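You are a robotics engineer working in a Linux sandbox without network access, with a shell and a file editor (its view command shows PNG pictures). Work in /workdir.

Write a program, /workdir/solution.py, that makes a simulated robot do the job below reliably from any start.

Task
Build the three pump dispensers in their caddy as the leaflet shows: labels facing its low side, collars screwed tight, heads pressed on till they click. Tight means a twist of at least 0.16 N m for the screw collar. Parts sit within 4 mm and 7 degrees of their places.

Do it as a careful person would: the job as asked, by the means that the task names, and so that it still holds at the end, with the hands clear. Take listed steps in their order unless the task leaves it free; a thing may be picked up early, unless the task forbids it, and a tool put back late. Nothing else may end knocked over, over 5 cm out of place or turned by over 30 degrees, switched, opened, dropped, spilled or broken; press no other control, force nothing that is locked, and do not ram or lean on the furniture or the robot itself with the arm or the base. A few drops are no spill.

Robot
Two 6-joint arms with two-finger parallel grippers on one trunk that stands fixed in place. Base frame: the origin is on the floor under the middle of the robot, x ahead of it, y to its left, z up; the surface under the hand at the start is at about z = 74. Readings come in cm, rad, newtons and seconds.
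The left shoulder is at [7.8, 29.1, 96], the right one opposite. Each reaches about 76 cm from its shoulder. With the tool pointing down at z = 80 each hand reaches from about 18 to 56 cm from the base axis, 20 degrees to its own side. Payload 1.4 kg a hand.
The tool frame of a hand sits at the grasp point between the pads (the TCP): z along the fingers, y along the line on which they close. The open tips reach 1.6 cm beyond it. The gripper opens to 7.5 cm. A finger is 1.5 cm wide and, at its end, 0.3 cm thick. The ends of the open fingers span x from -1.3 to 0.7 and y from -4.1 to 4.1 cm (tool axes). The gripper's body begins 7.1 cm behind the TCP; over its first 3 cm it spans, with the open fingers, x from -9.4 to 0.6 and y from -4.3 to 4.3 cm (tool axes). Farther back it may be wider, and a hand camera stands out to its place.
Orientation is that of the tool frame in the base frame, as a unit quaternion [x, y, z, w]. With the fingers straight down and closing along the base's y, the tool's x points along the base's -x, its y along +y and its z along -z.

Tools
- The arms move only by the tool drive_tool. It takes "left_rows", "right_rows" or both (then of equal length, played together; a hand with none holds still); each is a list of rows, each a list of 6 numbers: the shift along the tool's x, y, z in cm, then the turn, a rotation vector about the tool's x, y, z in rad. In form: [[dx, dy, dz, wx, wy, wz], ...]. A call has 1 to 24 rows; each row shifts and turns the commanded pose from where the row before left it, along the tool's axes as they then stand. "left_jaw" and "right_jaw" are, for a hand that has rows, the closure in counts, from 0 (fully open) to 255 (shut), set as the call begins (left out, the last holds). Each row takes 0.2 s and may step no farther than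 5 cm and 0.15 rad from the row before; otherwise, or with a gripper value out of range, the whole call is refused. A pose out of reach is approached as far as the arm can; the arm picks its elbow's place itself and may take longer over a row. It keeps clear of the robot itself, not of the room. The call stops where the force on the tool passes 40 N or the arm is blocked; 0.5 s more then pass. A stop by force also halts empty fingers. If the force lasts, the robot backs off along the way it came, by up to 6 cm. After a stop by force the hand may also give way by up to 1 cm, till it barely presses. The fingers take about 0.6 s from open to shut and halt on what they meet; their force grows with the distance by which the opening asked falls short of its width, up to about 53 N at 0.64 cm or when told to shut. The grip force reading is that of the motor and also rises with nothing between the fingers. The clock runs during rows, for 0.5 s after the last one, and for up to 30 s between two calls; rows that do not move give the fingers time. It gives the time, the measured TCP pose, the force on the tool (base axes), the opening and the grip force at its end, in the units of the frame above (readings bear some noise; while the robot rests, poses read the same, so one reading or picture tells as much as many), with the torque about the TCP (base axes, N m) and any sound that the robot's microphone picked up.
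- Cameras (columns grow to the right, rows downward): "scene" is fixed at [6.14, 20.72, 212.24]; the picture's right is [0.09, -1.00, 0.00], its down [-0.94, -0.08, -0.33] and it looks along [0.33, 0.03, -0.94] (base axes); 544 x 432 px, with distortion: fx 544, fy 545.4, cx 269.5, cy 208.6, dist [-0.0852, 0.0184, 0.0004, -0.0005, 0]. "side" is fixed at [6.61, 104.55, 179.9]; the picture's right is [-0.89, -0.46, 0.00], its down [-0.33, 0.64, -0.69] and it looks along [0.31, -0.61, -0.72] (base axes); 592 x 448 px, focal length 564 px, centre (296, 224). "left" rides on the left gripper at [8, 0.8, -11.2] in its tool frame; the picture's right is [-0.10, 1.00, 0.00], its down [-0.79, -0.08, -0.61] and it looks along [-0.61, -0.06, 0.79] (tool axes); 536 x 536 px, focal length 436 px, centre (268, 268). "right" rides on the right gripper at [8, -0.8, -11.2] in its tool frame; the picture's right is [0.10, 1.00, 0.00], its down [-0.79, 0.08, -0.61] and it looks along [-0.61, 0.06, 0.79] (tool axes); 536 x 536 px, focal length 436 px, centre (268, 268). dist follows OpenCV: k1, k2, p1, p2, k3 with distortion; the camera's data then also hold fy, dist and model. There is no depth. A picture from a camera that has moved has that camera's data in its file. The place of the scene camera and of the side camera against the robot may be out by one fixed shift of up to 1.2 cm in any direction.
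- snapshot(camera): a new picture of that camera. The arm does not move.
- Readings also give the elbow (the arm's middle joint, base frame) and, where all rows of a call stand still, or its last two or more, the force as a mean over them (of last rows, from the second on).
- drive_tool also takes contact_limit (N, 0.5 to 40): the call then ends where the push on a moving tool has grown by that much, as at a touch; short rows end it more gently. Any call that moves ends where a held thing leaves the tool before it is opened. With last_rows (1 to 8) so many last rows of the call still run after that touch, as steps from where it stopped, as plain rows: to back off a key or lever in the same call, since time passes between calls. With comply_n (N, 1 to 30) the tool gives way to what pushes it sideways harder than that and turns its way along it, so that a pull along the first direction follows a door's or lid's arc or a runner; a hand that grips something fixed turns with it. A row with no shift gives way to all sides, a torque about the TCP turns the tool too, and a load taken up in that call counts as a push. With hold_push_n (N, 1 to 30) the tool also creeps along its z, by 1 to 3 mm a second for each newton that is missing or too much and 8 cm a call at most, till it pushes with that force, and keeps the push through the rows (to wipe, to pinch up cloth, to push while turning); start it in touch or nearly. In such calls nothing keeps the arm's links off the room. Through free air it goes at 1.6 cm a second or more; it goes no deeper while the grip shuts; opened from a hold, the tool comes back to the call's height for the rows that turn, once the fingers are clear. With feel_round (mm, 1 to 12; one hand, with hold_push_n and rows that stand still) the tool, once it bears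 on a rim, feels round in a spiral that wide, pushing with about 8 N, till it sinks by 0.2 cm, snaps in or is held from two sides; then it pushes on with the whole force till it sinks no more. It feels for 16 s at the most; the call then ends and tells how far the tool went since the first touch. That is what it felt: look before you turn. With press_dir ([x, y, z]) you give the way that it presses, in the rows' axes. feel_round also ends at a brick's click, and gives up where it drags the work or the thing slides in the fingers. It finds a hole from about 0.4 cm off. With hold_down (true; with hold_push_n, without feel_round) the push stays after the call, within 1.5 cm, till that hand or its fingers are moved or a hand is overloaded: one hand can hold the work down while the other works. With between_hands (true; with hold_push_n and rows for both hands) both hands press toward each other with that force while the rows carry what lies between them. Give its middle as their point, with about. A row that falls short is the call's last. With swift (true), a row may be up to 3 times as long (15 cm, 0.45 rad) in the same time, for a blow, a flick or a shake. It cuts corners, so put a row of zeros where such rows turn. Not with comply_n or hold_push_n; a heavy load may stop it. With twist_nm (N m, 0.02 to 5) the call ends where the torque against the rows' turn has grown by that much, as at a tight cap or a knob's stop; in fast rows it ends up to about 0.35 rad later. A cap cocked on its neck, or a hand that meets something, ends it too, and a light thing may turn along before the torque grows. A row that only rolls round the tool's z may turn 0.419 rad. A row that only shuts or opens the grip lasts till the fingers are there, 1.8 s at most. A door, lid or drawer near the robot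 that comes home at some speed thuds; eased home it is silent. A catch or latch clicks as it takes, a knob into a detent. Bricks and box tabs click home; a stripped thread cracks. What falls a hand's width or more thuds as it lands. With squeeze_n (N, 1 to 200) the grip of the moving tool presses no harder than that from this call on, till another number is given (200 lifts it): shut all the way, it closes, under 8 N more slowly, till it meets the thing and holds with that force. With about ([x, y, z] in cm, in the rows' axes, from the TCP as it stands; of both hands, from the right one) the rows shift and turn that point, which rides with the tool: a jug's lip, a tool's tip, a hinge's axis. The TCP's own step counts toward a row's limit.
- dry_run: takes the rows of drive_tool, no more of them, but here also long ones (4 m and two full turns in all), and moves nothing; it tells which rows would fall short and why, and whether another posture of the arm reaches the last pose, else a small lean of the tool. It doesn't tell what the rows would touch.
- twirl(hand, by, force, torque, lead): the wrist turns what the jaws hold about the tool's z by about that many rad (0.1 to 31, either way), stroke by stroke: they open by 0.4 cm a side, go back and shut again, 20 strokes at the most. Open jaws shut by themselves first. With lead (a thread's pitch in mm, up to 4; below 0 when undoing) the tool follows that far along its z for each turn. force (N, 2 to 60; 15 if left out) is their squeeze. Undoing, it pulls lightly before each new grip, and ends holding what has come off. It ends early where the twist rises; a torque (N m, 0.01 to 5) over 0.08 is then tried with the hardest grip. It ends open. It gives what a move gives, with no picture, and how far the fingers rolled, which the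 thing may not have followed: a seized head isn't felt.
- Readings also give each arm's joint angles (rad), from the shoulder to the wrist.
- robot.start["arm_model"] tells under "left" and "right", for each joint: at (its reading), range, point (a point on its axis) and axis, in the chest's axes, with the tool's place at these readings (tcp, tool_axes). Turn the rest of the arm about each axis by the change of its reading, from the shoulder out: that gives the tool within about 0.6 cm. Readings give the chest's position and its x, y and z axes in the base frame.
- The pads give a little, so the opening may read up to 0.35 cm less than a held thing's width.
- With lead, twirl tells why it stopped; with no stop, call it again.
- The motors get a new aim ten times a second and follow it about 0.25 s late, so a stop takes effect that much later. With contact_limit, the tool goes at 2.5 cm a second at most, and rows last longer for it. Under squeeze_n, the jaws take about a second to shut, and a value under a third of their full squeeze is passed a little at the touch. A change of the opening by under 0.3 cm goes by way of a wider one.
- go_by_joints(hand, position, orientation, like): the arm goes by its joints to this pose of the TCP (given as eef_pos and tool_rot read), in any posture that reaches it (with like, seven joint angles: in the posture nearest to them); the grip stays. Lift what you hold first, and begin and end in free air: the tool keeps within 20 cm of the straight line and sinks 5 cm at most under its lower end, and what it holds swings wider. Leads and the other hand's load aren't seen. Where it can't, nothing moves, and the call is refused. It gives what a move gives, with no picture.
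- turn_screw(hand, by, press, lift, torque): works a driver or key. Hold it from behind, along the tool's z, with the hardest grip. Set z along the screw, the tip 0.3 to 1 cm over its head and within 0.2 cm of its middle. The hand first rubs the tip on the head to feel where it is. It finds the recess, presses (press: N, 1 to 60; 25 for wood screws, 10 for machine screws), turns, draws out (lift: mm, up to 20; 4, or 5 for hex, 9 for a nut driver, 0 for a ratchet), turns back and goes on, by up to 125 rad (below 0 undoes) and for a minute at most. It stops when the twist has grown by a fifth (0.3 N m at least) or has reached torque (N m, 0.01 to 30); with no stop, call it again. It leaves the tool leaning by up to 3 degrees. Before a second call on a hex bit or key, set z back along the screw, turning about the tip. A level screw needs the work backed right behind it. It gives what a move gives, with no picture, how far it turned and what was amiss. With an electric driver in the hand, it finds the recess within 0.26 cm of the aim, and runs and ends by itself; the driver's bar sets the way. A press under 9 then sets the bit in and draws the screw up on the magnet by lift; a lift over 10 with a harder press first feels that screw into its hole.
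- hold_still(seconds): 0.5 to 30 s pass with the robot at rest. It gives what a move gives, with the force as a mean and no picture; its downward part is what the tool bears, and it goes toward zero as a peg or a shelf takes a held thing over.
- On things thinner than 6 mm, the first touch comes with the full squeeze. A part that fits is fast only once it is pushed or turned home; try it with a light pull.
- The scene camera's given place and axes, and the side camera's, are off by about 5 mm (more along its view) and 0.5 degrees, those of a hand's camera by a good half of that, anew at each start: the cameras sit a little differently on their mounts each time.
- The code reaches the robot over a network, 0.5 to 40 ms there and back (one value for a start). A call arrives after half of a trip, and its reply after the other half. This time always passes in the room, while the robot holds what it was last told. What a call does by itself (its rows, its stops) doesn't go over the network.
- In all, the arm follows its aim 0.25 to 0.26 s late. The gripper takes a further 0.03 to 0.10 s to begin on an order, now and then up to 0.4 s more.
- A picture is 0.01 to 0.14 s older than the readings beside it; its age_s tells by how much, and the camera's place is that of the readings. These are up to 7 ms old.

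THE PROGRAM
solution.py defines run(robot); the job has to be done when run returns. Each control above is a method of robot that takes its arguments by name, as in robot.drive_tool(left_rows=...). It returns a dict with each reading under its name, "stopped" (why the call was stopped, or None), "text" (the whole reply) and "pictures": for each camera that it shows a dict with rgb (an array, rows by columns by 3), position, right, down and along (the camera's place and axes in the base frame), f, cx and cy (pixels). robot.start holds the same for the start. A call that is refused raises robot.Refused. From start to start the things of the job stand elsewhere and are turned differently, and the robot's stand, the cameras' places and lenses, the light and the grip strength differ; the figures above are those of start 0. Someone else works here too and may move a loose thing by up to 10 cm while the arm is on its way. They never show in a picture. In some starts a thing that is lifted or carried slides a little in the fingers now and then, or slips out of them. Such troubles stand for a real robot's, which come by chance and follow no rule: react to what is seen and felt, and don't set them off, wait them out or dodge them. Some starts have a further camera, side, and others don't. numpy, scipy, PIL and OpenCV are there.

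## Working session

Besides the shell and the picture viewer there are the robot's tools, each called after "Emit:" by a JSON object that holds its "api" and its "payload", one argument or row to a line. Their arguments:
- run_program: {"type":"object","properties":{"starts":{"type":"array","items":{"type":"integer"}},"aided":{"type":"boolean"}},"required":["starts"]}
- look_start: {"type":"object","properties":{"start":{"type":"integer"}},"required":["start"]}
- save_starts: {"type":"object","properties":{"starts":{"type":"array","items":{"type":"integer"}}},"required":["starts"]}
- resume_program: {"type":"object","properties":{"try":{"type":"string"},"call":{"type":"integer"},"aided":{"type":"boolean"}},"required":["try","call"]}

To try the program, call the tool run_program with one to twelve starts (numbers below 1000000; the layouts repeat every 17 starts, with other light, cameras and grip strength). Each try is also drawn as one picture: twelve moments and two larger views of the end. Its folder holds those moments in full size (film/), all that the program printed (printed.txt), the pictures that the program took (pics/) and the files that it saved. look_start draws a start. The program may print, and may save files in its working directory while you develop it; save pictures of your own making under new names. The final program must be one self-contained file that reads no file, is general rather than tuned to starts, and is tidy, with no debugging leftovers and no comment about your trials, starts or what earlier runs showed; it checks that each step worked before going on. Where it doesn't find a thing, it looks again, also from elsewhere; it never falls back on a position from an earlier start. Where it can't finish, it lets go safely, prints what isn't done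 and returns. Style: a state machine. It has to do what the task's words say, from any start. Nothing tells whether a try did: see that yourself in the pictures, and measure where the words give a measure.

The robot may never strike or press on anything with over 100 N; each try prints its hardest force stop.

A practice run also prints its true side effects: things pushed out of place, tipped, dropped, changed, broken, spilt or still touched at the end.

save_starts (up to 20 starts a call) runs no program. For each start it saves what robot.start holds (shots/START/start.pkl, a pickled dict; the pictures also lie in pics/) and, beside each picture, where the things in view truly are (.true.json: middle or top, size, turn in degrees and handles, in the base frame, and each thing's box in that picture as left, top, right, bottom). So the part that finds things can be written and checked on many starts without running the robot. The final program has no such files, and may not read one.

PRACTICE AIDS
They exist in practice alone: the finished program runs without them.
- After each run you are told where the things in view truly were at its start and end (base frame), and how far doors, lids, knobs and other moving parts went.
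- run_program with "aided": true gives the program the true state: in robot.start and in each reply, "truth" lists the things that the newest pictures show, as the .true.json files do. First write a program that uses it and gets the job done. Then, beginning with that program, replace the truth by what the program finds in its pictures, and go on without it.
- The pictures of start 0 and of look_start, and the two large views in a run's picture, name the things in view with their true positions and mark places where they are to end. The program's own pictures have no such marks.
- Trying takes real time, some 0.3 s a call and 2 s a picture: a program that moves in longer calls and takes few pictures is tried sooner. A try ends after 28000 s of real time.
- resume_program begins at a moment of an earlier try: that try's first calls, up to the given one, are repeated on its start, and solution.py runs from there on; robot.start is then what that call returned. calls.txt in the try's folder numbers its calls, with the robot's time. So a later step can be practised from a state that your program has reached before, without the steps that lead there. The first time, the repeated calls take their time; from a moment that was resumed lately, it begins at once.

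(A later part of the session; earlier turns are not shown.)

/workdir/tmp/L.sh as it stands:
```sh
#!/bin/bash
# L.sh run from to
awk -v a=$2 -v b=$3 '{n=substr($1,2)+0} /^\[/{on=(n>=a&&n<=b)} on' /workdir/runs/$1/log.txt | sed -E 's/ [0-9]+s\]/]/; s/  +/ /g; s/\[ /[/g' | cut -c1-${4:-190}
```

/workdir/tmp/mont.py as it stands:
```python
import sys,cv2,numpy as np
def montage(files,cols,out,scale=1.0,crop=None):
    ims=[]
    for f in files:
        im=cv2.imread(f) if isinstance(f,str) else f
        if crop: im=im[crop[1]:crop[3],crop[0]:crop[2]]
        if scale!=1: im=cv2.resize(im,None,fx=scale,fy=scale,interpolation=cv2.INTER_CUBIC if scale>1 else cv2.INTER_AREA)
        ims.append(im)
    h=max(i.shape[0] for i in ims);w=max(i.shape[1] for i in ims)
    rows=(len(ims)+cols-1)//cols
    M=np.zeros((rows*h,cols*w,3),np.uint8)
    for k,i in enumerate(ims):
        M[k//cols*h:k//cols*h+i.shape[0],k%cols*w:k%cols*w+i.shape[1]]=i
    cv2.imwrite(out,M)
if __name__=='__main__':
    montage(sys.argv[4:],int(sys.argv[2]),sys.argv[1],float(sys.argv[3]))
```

Emit:
{"api": "run_program", "payload": {
  "starts": [34,36,38,6,10,14,49,16,23,22,29,26],
  "aided": true
}}

```text
start 34: the program ran to its end; ended at 1508 s after 845 calls; force stops 0; side effects: none; picture: runs/021_start34/film.png
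truly, at the start (base frame, cm): caddy middle [48.7, 34.2, 77.1], turned -79.0 degrees; green bottle middle [30.2, 61.0, 80.1], turned 173.0 degrees; neck seal middle [46.3, 18.4, 74.6], turned 168.0 degrees; pump middle [55.0, 3.0, 82.4], turned -90.0 degrees; brown bottle middle [34.9, 36.6, 80.1], turned 158.0 degrees; neck seal middle [27.3, 41.0, 74.6], turned 30.0 degrees; pump middle [55.0, -3.0, 82.4], turned -90.0 degrees; blue bottle middle [38.8, 54.4, 80.1], turned -159.0 degrees; neck seal middle [60.2, 37.8, 74.6], turned -15.0 degrees; pump middle [55.0, -9.0, 82.4], turned -90.0 degrees; screw collar middle [46.7, 7.9, 75.1], turned 164.0 degrees; pump head middle [47.1, -0.3, 75.1], turned -174.0 degrees; screw collar middle [73.3, -4.6, 75.1], turned 174.0 degrees; pump head middle [30.4, -3.0, 75.1], turned 32.0 degrees; screw collar middle [41.0, -4.7, 75.1], turned -4.0 degrees; pump head middle [34.7, -14.9, 75.1], turned 149.0 degrees
truly, at the end (base frame, cm): caddy middle [48.7, 34.2, 77.1], turned -79.0 degrees; green bottle middle [47.1, 41.9, 81.3], turned -77.0 degrees; brown bottle middle [48.6, 34.2, 81.3], turned -78.0 degrees; pump middle [48.6, 34.2, 84.3], turned -97.0 degrees; blue bottle middle [50.2, 26.6, 81.3], turned 103.0 degrees; pump middle [50.2, 26.7, 84.3], turned 15.0 degrees; screw collar middle [48.6, 34.2, 87.3], turned -90.0 degrees; pump head middle [47.1, 33.9, 91.8], turned -78.0 degrees; screw collar middle [50.2, 26.6, 87.3], turned 155.0 degrees; pump head middle [48.6, 26.3, 91.7], turned -77.0 degrees; screw collar middle [47.1, 41.9, 87.3], turned 56.0 degrees; pump head middle [45.5, 41.6, 91.8], turned -77.0 degrees
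('[845]', 'All three dispensers are built.') setbacks 0

start 36: the program ran to its end; ended at 1869 s after 1005 calls; force stops 0; side effects: pd collar2 is still touched; picture: runs/021_start36/film.png
truly, at the start (base frame, cm): caddy middle [51.1, 9.0, 77.1], turned -89.0 degrees; green bottle middle [50.0, 39.4, 80.1], turned -93.0 degrees; neck seal middle [55.8, 44.1, 74.6], turned -18.0 degrees; pump middle [55.0, -12.0, 82.4], turned -90.0 degrees; brown bottle middle [31.0, 48.4, 80.1], turned 78.0 degrees; neck seal middle [32.8, -10.7, 74.6], turned -19.0 degrees; pump middle [55.0, -18.0, 82.4], turned -90.0 degrees; blue bottle middle [29.5, 36.6, 80.1], turned -24.0 degrees; neck seal middle [32.1, 14.3, 74.6], turned 61.0 degrees; pump middle [55.0, -24.0, 82.4], turned -90.0 degrees; screw collar middle [36.6, 8.8, 75.1], turned -125.0 degrees; pump head middle [39.2, 23.0, 75.1], turned 79.0 degrees; screw collar middle [59.4, 1.4, 75.1], turned -138.0 degrees; pump head middle [25.3, 13.3, 75.1], turned -179.0 degrees; screw collar middle [41.5, -3.1, 75.1], turned -123.0 degrees; pump head middle [42.4, -13.1, 75.1], turned -85.0 degrees
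truly, at the end (base frame, cm): caddy middle [51.2, 8.9, 77.1], turned -88.0 degrees; green bottle middle [50.9, 16.8, 81.3], turned -88.0 degrees; pump middle [50.9, 16.8, 84.3], turned -123.0 degrees; brown bottle middle [51.1, 8.8, 81.3], turned 92.0 degrees; neck seal middle [51.7, 0.9, 87.3], turned 7.0 degrees; pump middle [51.1, 8.8, 84.3], turned -17.0 degrees; blue bottle middle [51.6, 1.0, 81.3], turned -88.0 degrees; pump middle [51.7, 0.9, 84.3], turned -48.0 degrees; screw collar middle [50.9, 16.8, 87.3], turned -72.0 degrees; pump head middle [39.2, 23.0, 75.1], turned 79.0 degrees; screw collar middle [51.1, 8.8, 87.3], turned -158.0 degrees; pump head middle [25.3, 13.3, 75.1], turned -179.0 degrees; screw collar middle [52.0, 0.8, 89.3], turned -67.0 degrees; pump head middle [42.4, -13.1, 75.1], turned -85.0 degrees; leaflet middle [75.3, 11.5, 87.3], turned -85.0 degrees
('[1005]', 'Not done: collar of the blue bottle, head of the green bottle, head of the brown bottle, head of the blue bottle.') setbacks 14

start 38: the program ran to its end; ended at 1297 s after 780 calls; force stops 0; side effects: none; picture: runs/021_start38/film.png
truly, at the start (base frame, cm): caddy middle [39.9, 40.2, 77.1], turned 180.0 degrees; green bottle middle [39.1, 93.6, 80.1], turned 178.0 degrees; neck seal middle [29.8, 69.5, 74.6], turned 11.0 degrees; pump middle [50.0, 23.0, 82.4], turned -90.0 degrees; brown bottle middle [48.5, 53.9, 80.1], turned -69.0 degrees; neck seal middle [22.5, 32.3, 74.6], turned 48.0 degrees; pump middle [50.0, 17.0, 82.4], turned -90.0 degrees; blue bottle middle [56.7, 84.0, 80.1], turned -101.0 degrees; neck seal middle [38.0, 59.3, 74.6], turned 29.0 degrees; pump middle [50.0, 11.0, 82.4], turned -90.0 degrees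; screw collar middle [23.7, 53.0, 75.1], turned -132.0 degrees; pump head middle [36.3, 28.1, 75.1], turned 111.0 degrees; screw collar middle [42.6, 8.7, 75.1], turned 66.0 degrees; pump head middle [23.7, 12.1, 75.1], turned 26.0 degrees; screw collar middle [35.2, 15.0, 75.1], turned -148.0 degrees; pump head middle [62.0, 17.9, 75.1], turned 171.0 degrees
truly, at the end (base frame, cm): caddy middle [39.8, 40.2, 77.1], turned 180.0 degrees; green bottle middle [47.7, 40.1, 81.3], turned 178.0 degrees; pump middle [31.9, 40.3, 84.3], turned -143.0 degrees; brown bottle middle [39.8, 40.1, 81.3], turned 2.0 degrees; pump middle [47.7, 40.0, 84.3], turned -46.0 degrees; blue bottle middle [31.9, 40.3, 81.3], turned 179.0 degrees; pump middle [39.8, 40.1, 84.3], turned -68.0 degrees; screw collar middle [47.7, 40.1, 87.3], turned 161.0 degrees; pump head middle [39.8, 41.7, 91.8], turned 178.0 degrees; screw collar middle [31.9, 40.3, 87.3], turned 77.0 degrees; pump head middle [47.8, 41.6, 91.8], turned 178.0 degrees; screw collar middle [39.8, 40.1, 87.3], turned -159.0 degrees; pump head middle [31.9, 41.9, 91.8], turned 180.0 degrees
('[780]', 'All three dispensers are built.') setbacks 1

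start 6: the program ran to its end; ended at 1851 s after 1063 calls; force stops 0; side effects: none; picture: runs/021_start6/film.png
truly, at the start (base frame, cm): caddy middle [46.1, 44.3, 77.1], turned 90.0 degrees; green bottle middle [26.8, 62.3, 80.1], turned -54.0 degrees; neck seal middle [31.2, 44.6, 74.6], turned 133.0 degrees; pump middle [50.0, 23.0, 82.4], turned -90.0 degrees; brown bottle middle [32.9, 76.2, 80.1], turned 133.0 degrees; neck seal middle [39.6, 92.9, 74.6], turned -27.0 degrees; pump middle [50.0, 17.0, 82.4], turned -90.0 degrees; blue bottle middle [57.2, 87.0, 80.1], turned 96.0 degrees; neck seal middle [41.1, 60.9, 74.6], turned 116.0 degrees; pump middle [50.0, 11.0, 82.4], turned -90.0 degrees; screw collar middle [31.0, 13.5, 75.1], turned -151.0 degrees; pump head middle [33.9, 22.8, 75.1], turned 113.0 degrees; screw collar middle [54.1, 5.2, 75.1], turned -35.0 degrees; pump head middle [28.1, 37.3, 75.1], turned 104.0 degrees; screw collar middle [25.8, 30.4, 75.1], turned -52.0 degrees; pump head middle [42.0, 24.1, 75.1], turned -62.0 degrees
truly, at the end (base frame, cm): caddy middle [46.0, 44.3, 77.1], turned 90.0 degrees; green bottle middle [46.0, 36.4, 81.3], turned -91.0 degrees; pump middle [46.0, 36.5, 84.3], turned -12.0 degrees; brown bottle middle [46.1, 44.4, 81.3], turned 91.0 degrees; pump middle [45.8, 52.2, 84.3], turned -20.0 degrees; blue bottle middle [45.8, 52.2, 81.3], turned 90.0 degrees; pump middle [46.1, 44.4, 84.3], turned -39.0 degrees; screw collar middle [46.0, 36.4, 87.3], turned -51.0 degrees; pump head middle [47.6, 36.5, 91.7], turned 90.0 degrees; screw collar middle [45.8, 52.2, 87.3], turned 50.0 degrees; pump head middle [47.6, 44.5, 91.8], turned 92.0 degrees; screw collar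 middle [46.1, 44.4, 87.3], turned 142.0 degrees; pump head middle [47.4, 52.3, 91.8], turned 91.0 degrees
('[1063]', 'All three dispensers are built.') setbacks 6

start 10: the program ran to its end; ended at 1297 s after 744 calls; force stops 0; side effects: none; picture: runs/021_start10/film.png
truly, at the start (base frame, cm): caddy middle [35.5, 35.9, 77.1], turned 91.0 degrees; green bottle middle [53.9, 71.3, 80.1], turned 178.0 degrees; neck seal middle [58.4, 43.7, 74.6], turned 19.0 degrees; pump middle [50.0, 3.0, 82.4], turned -90.0 degrees; brown bottle middle [31.8, 67.6, 80.1], turned 77.0 degrees; neck seal middle [24.3, 33.5, 74.6], turned -116.0 degrees; pump middle [50.0, -3.0, 82.4], turned -90.0 degrees; blue bottle middle [51.0, 59.5, 80.1], turned 174.0 degrees; neck seal middle [33.0, 7.7, 74.6], turned 150.0 degrees; pump middle [50.0, -9.0, 82.4], turned -90.0 degrees; screw collar middle [33.9, 18.9, 75.1], turned 57.0 degrees; pump head middle [54.2, 27.6, 75.1], turned 54.0 degrees; screw collar middle [40.4, -14.5, 75.1], turned -34.0 degrees; pump head middle [19.2, 30.8, 75.1], turned -8.0 degrees; screw collar middle [55.6, 20.2, 75.1], turned -175.0 degrees; pump head middle [41.0, 18.0, 75.1], turned 15.0 degrees
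truly, at the end (base frame, cm): caddy middle [35.5, 35.9, 77.1], turned 91.0 degrees; green bottle middle [35.7, 28.0, 81.3], turned 91.0 degrees; pump middle [35.7, 28.1, 84.3], turned -41.0 degrees; brown bottle middle [35.5, 35.8, 81.3], turned -87.0 degrees; pump middle [35.5, 35.8, 84.3], turned 2.0 degrees; blue bottle middle [35.5, 43.8, 81.3], turned 92.0 degrees; pump middle [35.5, 43.8, 84.3], turned -87.0 degrees; screw collar middle [35.7, 28.0, 87.3], turned 93.0 degrees; pump head middle [37.2, 28.1, 91.7], turned 90.0 degrees; screw collar middle [35.5, 43.8, 87.3], turned -8.0 degrees; pump head middle [37.0, 43.9, 91.7], turned 93.0 degrees; screw collar middle [35.5, 35.8, 87.3], turned -95.0 degrees; pump head middle [37.1, 35.9, 91.7], turned 91.0 degrees
('[744]', 'All three dispensers are built.') setbacks 2

start 14: the program ran to its end; ended at 1575 s after 885 calls; force stops 0; side effects: none; picture: runs/021_start14/film.png
truly, at the start (base frame, cm): caddy middle [32.4, 27.7, 77.1], turned -58.0 degrees; green bottle middle [59.5, 22.8, 80.1], turned -47.0 degrees; neck seal middle [30.8, 52.3, 74.6], turned 13.0 degrees; pump middle [55.0, -2.0, 82.4], turned -90.0 degrees; brown bottle middle [42.4, 52.3, 80.1], turned 65.0 degrees; neck seal middle [48.4, 34.4, 74.6], turned 27.0 degrees; pump middle [55.0, -8.0, 82.4], turned -90.0 degrees; blue bottle middle [48.8, 22.0, 80.1], turned 10.0 degrees; neck seal middle [54.1, 32.3, 74.6], turned 76.0 degrees; pump middle [55.0, -14.0, 82.4], turned -90.0 degrees; screw collar middle [35.7, 10.9, 75.1], turned -138.0 degrees; pump head middle [54.5, 12.6, 75.1], turned -176.0 degrees; screw collar middle [31.0, -13.0, 75.1], turned -163.0 degrees; pump head middle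 [74.2, -11.1, 75.1], turned -72.0 degrees; screw collar middle [40.5, -0.4, 75.1], turned 119.0 degrees; pump head middle [31.0, 2.0, 75.1], turned -146.0 degrees
truly, at the end (base frame, cm): caddy middle [32.3, 27.7, 77.1], turned -57.0 degrees; green bottle middle [28.1, 34.3, 81.3], turned -56.0 degrees; pump middle [28.1, 34.4, 84.3], turned -16.0 degrees; brown bottle middle [32.2, 27.7, 81.3], turned -57.0 degrees; pump middle [32.1, 27.8, 84.3], turned -114.0 degrees; blue bottle middle [36.5, 21.2, 81.3], turned 120.0 degrees; pump middle [36.4, 21.2, 84.3], turned -137.0 degrees; screw collar middle [28.1, 34.3, 87.3], turned -21.0 degrees; pump head middle [30.8, 26.9, 91.8], turned -58.0 degrees; screw collar middle [36.5, 21.2, 87.3], turned -88.0 degrees; pump head middle [35.1, 20.4, 91.8], turned -58.0 degrees; screw collar middle [32.2, 27.7, 87.3], turned 84.0 degrees; pump head middle [26.8, 33.5, 91.8], turned -58.0 degrees
('[885]', 'All three dispensers are built.') setbacks 0

start 49: the program ran to its end; ended at 1576 s after 922 calls; force stops 0; side effects: none; picture: runs/021_start49/film.png
truly, at the start (base frame, cm): caddy middle [53.3, 38.7, 77.1], turned -64.0 degrees; green bottle middle [40.3, 59.4, 80.1], turned 121.0 degrees; neck seal middle [35.6, 50.9, 74.6], turned 164.0 degrees; pump middle [50.0, 13.0, 82.4], turned -90.0 degrees; brown bottle middle [27.0, 56.3, 80.1], turned -112.0 degrees; neck seal middle [49.9, 65.9, 74.6], turned -100.0 degrees; pump middle [50.0, 7.0, 82.4], turned -90.0 degrees; blue bottle middle [36.1, 68.7, 80.1], turned 18.0 degrees; neck seal middle [29.9, 44.7, 74.6], turned 89.0 degrees; pump middle [50.0, 1.0, 82.4], turned -90.0 degrees; screw collar middle [21.1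, 8.0, 75.1], turned -175.0 degrees; pump head middle [37.9, 16.5, 75.1], turned 161.0 degrees; screw collar middle [38.0, -6.9, 75.1], turned -38.0 degrees; pump head middle [46.4, -12.9, 75.1], turned 121.0 degrees; screw collar middle [59.7, 22.2, 75.1], turned 22.0 degrees; pump head middle [58.8, 13.7, 75.1], turned 79.0 degrees
truly, at the end (base frame, cm): caddy middle [53.1, 38.7, 77.1], turned -63.0 degrees; green bottle middle [49.6, 45.8, 81.3], turned 117.0 degrees; pump middle [53.2, 38.6, 84.3], turned -58.0 degrees; brown bottle middle [53.2, 38.6, 81.3], turned -63.0 degrees; pump middle [49.6, 45.7, 84.3], turned -65.0 degrees; blue bottle middle [56.6, 31.6, 81.3], turned -62.0 degrees; pump middle [56.7, 31.6, 84.3], turned -45.0 degrees; screw collar middle [56.6, 31.6, 87.3], turned 129.0 degrees; pump head middle [48.2, 45.0, 91.8], turned -63.0 degrees; screw collar middle [53.2, 38.6, 87.3], turned -47.0 degrees; pump head middle [55.3, 30.9, 91.8], turned -64.0 degrees; screw collar middle [49.6, 45.8, 87.3], turned -129.0 degrees; pump head middle [51.8, 37.9, 91.8], turned -62.0 degrees
('[922]', 'All three dispensers are built.') setbacks 0

start 16: the program ran to its end; ended at 706 s after 395 calls; force stops 0; side effects: none; picture: runs/021_start16/film.png
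truly, at the start (base frame, cm): caddy middle [39.6, 32.4, 77.1], turned 0.0 degrees; green bottle middle [39.3, 61.2, 80.1], turned -115.0 degrees; neck seal middle [31.2, 50.4, 74.6], turned 97.0 degrees; pump middle [55.0, 8.0, 82.4], turned -90.0 degrees; brown bottle middle [60.0, 48.6, 80.1], turned 10.0 degrees; neck seal middle [48.4, 52.3, 74.6], turned -96.0 degrees; pump middle [55.0, 2.0, 82.4], turned -90.0 degrees; blue bottle middle [36.9, 43.3, 80.1], turned 108.0 degrees; neck seal middle [29.9, 40.4, 74.6], turned 77.0 degrees; pump middle [55.0, -4.0, 82.4], turned -90.0 degrees; screw collar middle [36.7, 2.2, 75.1], turned 86.0 degrees; pump head middle [52.8, 40.0, 75.1], turned 73.0 degrees; screw collar middle [67.5, -1.6, 75.1], turned 39.0 degrees; pump head middle [53.8, -18.1, 75.1], turned -108.0 degrees; screw collar middle [26.1, -3.7, 75.1], turned -34.0 degrees; pump head middle [47.9, 3.3, 75.1], turned -176.0 degrees
truly, at the end (base frame, cm): caddy middle [39.6, 32.4, 77.1], turned 0.0 degrees; green bottle middle [31.8, 32.4, 81.3], turned 180.0 degrees; pump middle [31.8, 32.5, 84.3], turned 9.0 degrees; brown bottle middle [39.5, 32.5, 81.3], turned 0.0 degrees; neck seal middle [39.5, 32.4, 87.2], turned -135.0 degrees; pump middle [39.6, 32.4, 84.3], turned -76.0 degrees; blue bottle middle [47.4, 32.5, 81.3], turned -1.0 degrees; neck seal middle [47.4, 32.5, 87.2], turned -34.0 degrees; pump middle [67.0, 8.7, 74.9], turned -108.0 degrees; screw collar middle [36.7, 2.2, 75.1], turned 86.0 degrees; pump head middle [52.8, 40.0, 75.1], turned 73.0 degrees; screw collar middle [39.7, 14.3, 75.1], turned 108.0 degrees; pump head middle [53.8, -18.1, 75.1], turned -108.0 degrees; screw collar middle [26.1, -3.7, 75.1],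 turned -34.0 degrees; pump head middle [47.9, 3.3, 75.1], turned -176.0 degrees; leaflet middle [78.9, 35.4, 87.3], turned -90.0 degrees
('[395]', 'Not done: pump of the blue bottle, collar of the green bottle, collar of the brown bottle, collar of the blue bottle, head of the green bot setbacks 14

start 23: the program ran to its end; ended at 687 s after 306 calls; force stops 0; side effects: none; picture: runs/021_start23/film.png
truly, at the start (base frame, cm): caddy middle [46.1, 44.3, 77.1], turned 90.0 degrees; green bottle middle [26.8, 62.3, 80.1], turned -54.0 degrees; neck seal middle [31.2, 44.6, 74.6], turned 133.0 degrees; pump middle [50.0, 23.0, 82.4], turned -90.0 degrees; brown bottle middle [32.9, 76.2, 80.1], turned 133.0 degrees; neck seal middle [39.6, 92.9, 74.6], turned -27.0 degrees; pump middle [50.0, 17.0, 82.4], turned -90.0 degrees; blue bottle middle [57.2, 87.0, 80.1], turned 96.0 degrees; neck seal middle [41.1, 60.9, 74.6], turned 116.0 degrees; pump middle [50.0, 11.0, 82.4], turned -90.0 degrees; screw collar middle [31.0, 13.5, 75.1], turned -151.0 degrees; pump head middle [33.9, 22.8, 75.1], turned 113.0 degrees; screw collar middle [54.1, 5.2, 75.1], turned -35.0 degrees; pump head middle [28.1, 37.3, 75.1], turned 104.0 degrees; screw collar middle [25.8, 30.4, 75.1], turned -52.0 degrees; pump head middle [42.0, 24.1, 75.1], turned -62.0 degrees
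truly, at the end (base frame, cm): caddy middle [46.1, 44.3, 77.1], turned 90.0 degrees; green bottle middle [46.2, 36.4, 81.3], turned -90.0 degrees; neck seal middle [31.2, 44.6, 74.6], turned 133.0 degrees; pump middle [50.0, 23.0, 82.4], turned -90.0 degrees; brown bottle middle [46.1, 44.2, 81.3], turned 90.0 degrees; neck seal middle [26.9, 90.1, 74.6], turned -134.0 degrees; pump middle [50.1, 17.1, 82.4], turned -59.0 degrees; blue bottle middle [58.0, 87.4, 80.1], turned 98.0 degrees; neck seal middle [41.1, 60.9, 74.6], turned 116.0 degrees; pump middle [50.0, 11.0, 82.4], turned -90.0 degrees; screw collar middle [31.0, 13.5, 75.1], turned -151.0 degrees; pump head middle [33.9, 22.8, 75.1], turned 113.0 degrees; screw collar middle [54.4, 3.0, 75.1], turned -20.0 degrees; pump head middle [28.1, 37.3, 75.1], turned 104.0 degrees; screw collar middle [25.8, 30.4, 75.1], turned -52.0 degrees; pump head middle [42.0, 24.1, 75.1], turned -62.0 degrees
('[306]', 'Not done: blue bottle, seal of the green bottle, seal of the brown bottle, seal of the blue bottle, pump of the green bottle, pump of the b setbacks 14

start 22: the program ran to its end; ended at 1436 s after 803 calls; force stops 0; side effects: none; picture: runs/021_start22/film.png
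truly, at the start (base frame, cm): caddy middle [45.9, 11.0, 77.1], turned -90.0 degrees; green bottle middle [49.2, 30.8, 80.1], turned 127.0 degrees; neck seal middle [31.3, 47.1, 74.6], turned -172.0 degrees; pump middle [55.0, -12.0, 82.4], turned -90.0 degrees; brown bottle middle [42.3, 54.4, 80.1], turned -13.0 degrees; neck seal middle [28.7, 13.7, 74.6], turned 56.0 degrees; pump middle [55.0, -18.0, 82.4], turned -90.0 degrees; blue bottle middle [51.3, 47.1, 80.1], turned -136.0 degrees; neck seal middle [31.6, 6.0, 74.6], turned 125.0 degrees; pump middle [55.0, -24.0, 82.4], turned -90.0 degrees; screw collar middle [34.3, 0.2, 75.1], turned 156.0 degrees; pump head middle [41.7, -21.7, 75.1], turned 37.0 degrees; screw collar middle [42.8, -14.5, 75.1], turned -41.0 degrees; pump head middle [36.3, -11.5, 75.1], turned -159.0 degrees; screw collar middle [59.3, 8.1, 75.1], turned -121.0 degrees; pump head middle [36.7, -33.4, 75.1], turned 75.0 degrees
truly, at the end (base frame, cm): caddy middle [45.9, 11.0, 77.1], turned -90.0 degrees; green bottle middle [46.0, 18.8, 81.3], turned 90.0 degrees; pump middle [45.8, 11.0, 84.3], turned -91.0 degrees; brown bottle middle [45.8, 11.0, 81.3], turned -92.0 degrees; pump middle [46.0, 18.8, 84.3], turned -57.0 degrees; blue bottle middle [45.7, 3.1, 81.3], turned 89.0 degrees; pump middle [45.8, 3.1, 84.3], turned -35.0 degrees; screw collar middle [46.0, 18.8, 87.3], turned -130.0 degrees; pump head middle [44.3, 11.0, 91.8], turned -91.0 degrees; screw collar middle [45.8, 11.0, 87.3], turned -67.0 degrees; pump head middle [44.5, 18.8, 91.8], turned -90.0 degrees; screw collar middle [45.7, 3.1, 87.3], turned 87.0 degrees; pump head middle [44.2, 3.1, 91.8], turned -91.0 degrees
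('[803]', 'All three dispensers are built.') setbacks 0

start 29: the program ran to its end; ended at 1330 s after 802 calls; force stops 0; side effects: none; picture: runs/021_start29/film.png
truly, at the start (base frame, cm): caddy middle [49.2, 22.8, 77.1], turned 112.0 degrees; green bottle middle [36.7, 31.0, 80.1], turned -171.0 degrees; neck seal middle [29.7, 32.0, 74.6], turned -146.0 degrees; pump middle [50.0, -7.0, 82.4], turned -90.0 degrees; brown bottle middle [40.7, 45.9, 80.1], turned -100.0 degrees; neck seal middle [43.3, 53.8, 74.6], turned -69.0 degrees; pump middle [50.0, -13.0, 82.4], turned -90.0 degrees; blue bottle middle [23.5, 38.6, 80.1], turned 111.0 degrees; neck seal middle [27.5, -4.2, 74.6], turned 51.0 degrees; pump middle [50.0, -19.0, 82.4], turned -90.0 degrees; screw collar middle [41.8, 7.0, 75.1], turned 90.0 degrees; pump head middle [37.4, 18.1, 75.1], turned 157.0 degrees; screw collar middle [21.6, -10.3, 75.1], turned -159.0 degrees; pump head middle [36.1, 2.4, 75.1], turned 87.0 degrees; screw collar middle [41.4, -3.6, 75.1], turned 83.0 degrees; pump head middle [29.2, 19.4, 75.1], turned 72.0 degrees
truly, at the end (base frame, cm): caddy middle [49.1, 22.8, 77.1], turned 113.0 degrees; green bottle middle [52.3, 15.6, 81.3], turned 112.0 degrees; pump middle [52.3, 15.6, 84.3], turned -43.0 degrees; brown bottle middle [49.2, 22.7, 81.3], turned -67.0 degrees; pump middle [49.2, 22.7, 84.3], turned -18.0 degrees; blue bottle middle [46.1, 30.1, 81.3], turned 113.0 degrees; pump middle [46.1, 30.1, 84.3], turned -99.0 degrees; screw collar middle [52.3, 15.6, 87.3], turned -8.0 degrees; pump head middle [53.7, 16.2, 91.8], turned 112.0 degrees; screw collar middle [46.1, 30.1, 87.3], turned -105.0 degrees; pump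 head middle [50.6, 23.3, 91.7], turned 112.0 degrees; screw collar middle [49.2, 22.7, 87.3], turned -117.0 degrees; pump head middle [47.5, 30.7, 91.7], turned 113.0 degrees
('[802]', 'All three dispensers are built.') setbacks 1

start 26: the program ran to its end; ended at 1512 s after 884 calls; force stops 0; side effects: none; picture: runs/021_start26/film.png
truly, at the start (base frame, cm): caddy middle [48.1, 23.0, 77.1], turned -178.0 degrees; green bottle middle [59.2, 51.4, 80.1], turned 21.0 degrees; neck seal middle [25.1, 34.2, 74.6], turned -9.0 degrees; pump middle [55.0, 3.0, 82.4], turned -90.0 degrees; brown bottle middle [43.0, 71.2, 80.1], turned 74.0 degrees; neck seal middle [34.4, 15.6, 74.6], turned 140.0 degrees; pump middle [55.0, -3.0, 82.4], turned -90.0 degrees; blue bottle middle [38.4, 54.7, 80.1], turned 95.0 degrees; neck seal middle [27.6, 39.9, 74.6], turned 59.0 degrees; pump middle [55.0, -9.0, 82.4], turned -90.0 degrees; screw collar middle [43.7, 15.3, 75.1], turned 6.0 degrees; pump head middle [35.3, 32.2, 75.1], turned 157.0 degrees; screw collar middle [46.2, -9.5, 75.1], turned -47.0 degrees; pump head middle [52.6, -21.3, 75.1], turned -44.0 degrees; screw collar middle [66.2, -16.1, 75.1], turned -152.0 degrees; pump head middle [35.2, -12.6, 75.1], turned 12.0 degrees
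truly, at the end (base frame, cm): caddy middle [48.1, 23.0, 77.1], turned -178.0 degrees; green bottle middle [55.9, 23.3, 81.3], turned -1.0 degrees; pump middle [55.9, 23.4, 84.3], turned -91.0 degrees; brown bottle middle [48.0, 22.9, 81.3], turned 1.0 degrees; pump middle [48.0, 22.9, 84.3], turned -120.0 degrees; blue bottle middle [40.2, 22.8, 81.3], turned -2.0 degrees; pump middle [40.3, 22.8, 84.3], turned -121.0 degrees; screw collar middle [48.0, 22.9, 87.3], turned -29.0 degrees; pump head middle [55.8, 24.9, 91.8], turned -178.0 degrees; screw collar middle [55.9, 23.3, 87.3], turned -146.0 degrees; pump head middle [40.2, 24.4, 91.8], turned -178.0 degrees; screw collar middle [40.2, 22.8, 87.3], turned -137.0 degrees; pump head middle [48.0, 24.5, 91.8], turned -179.0 degrees
('[884]', 'All three dispensers are built.') setbacks 5
```

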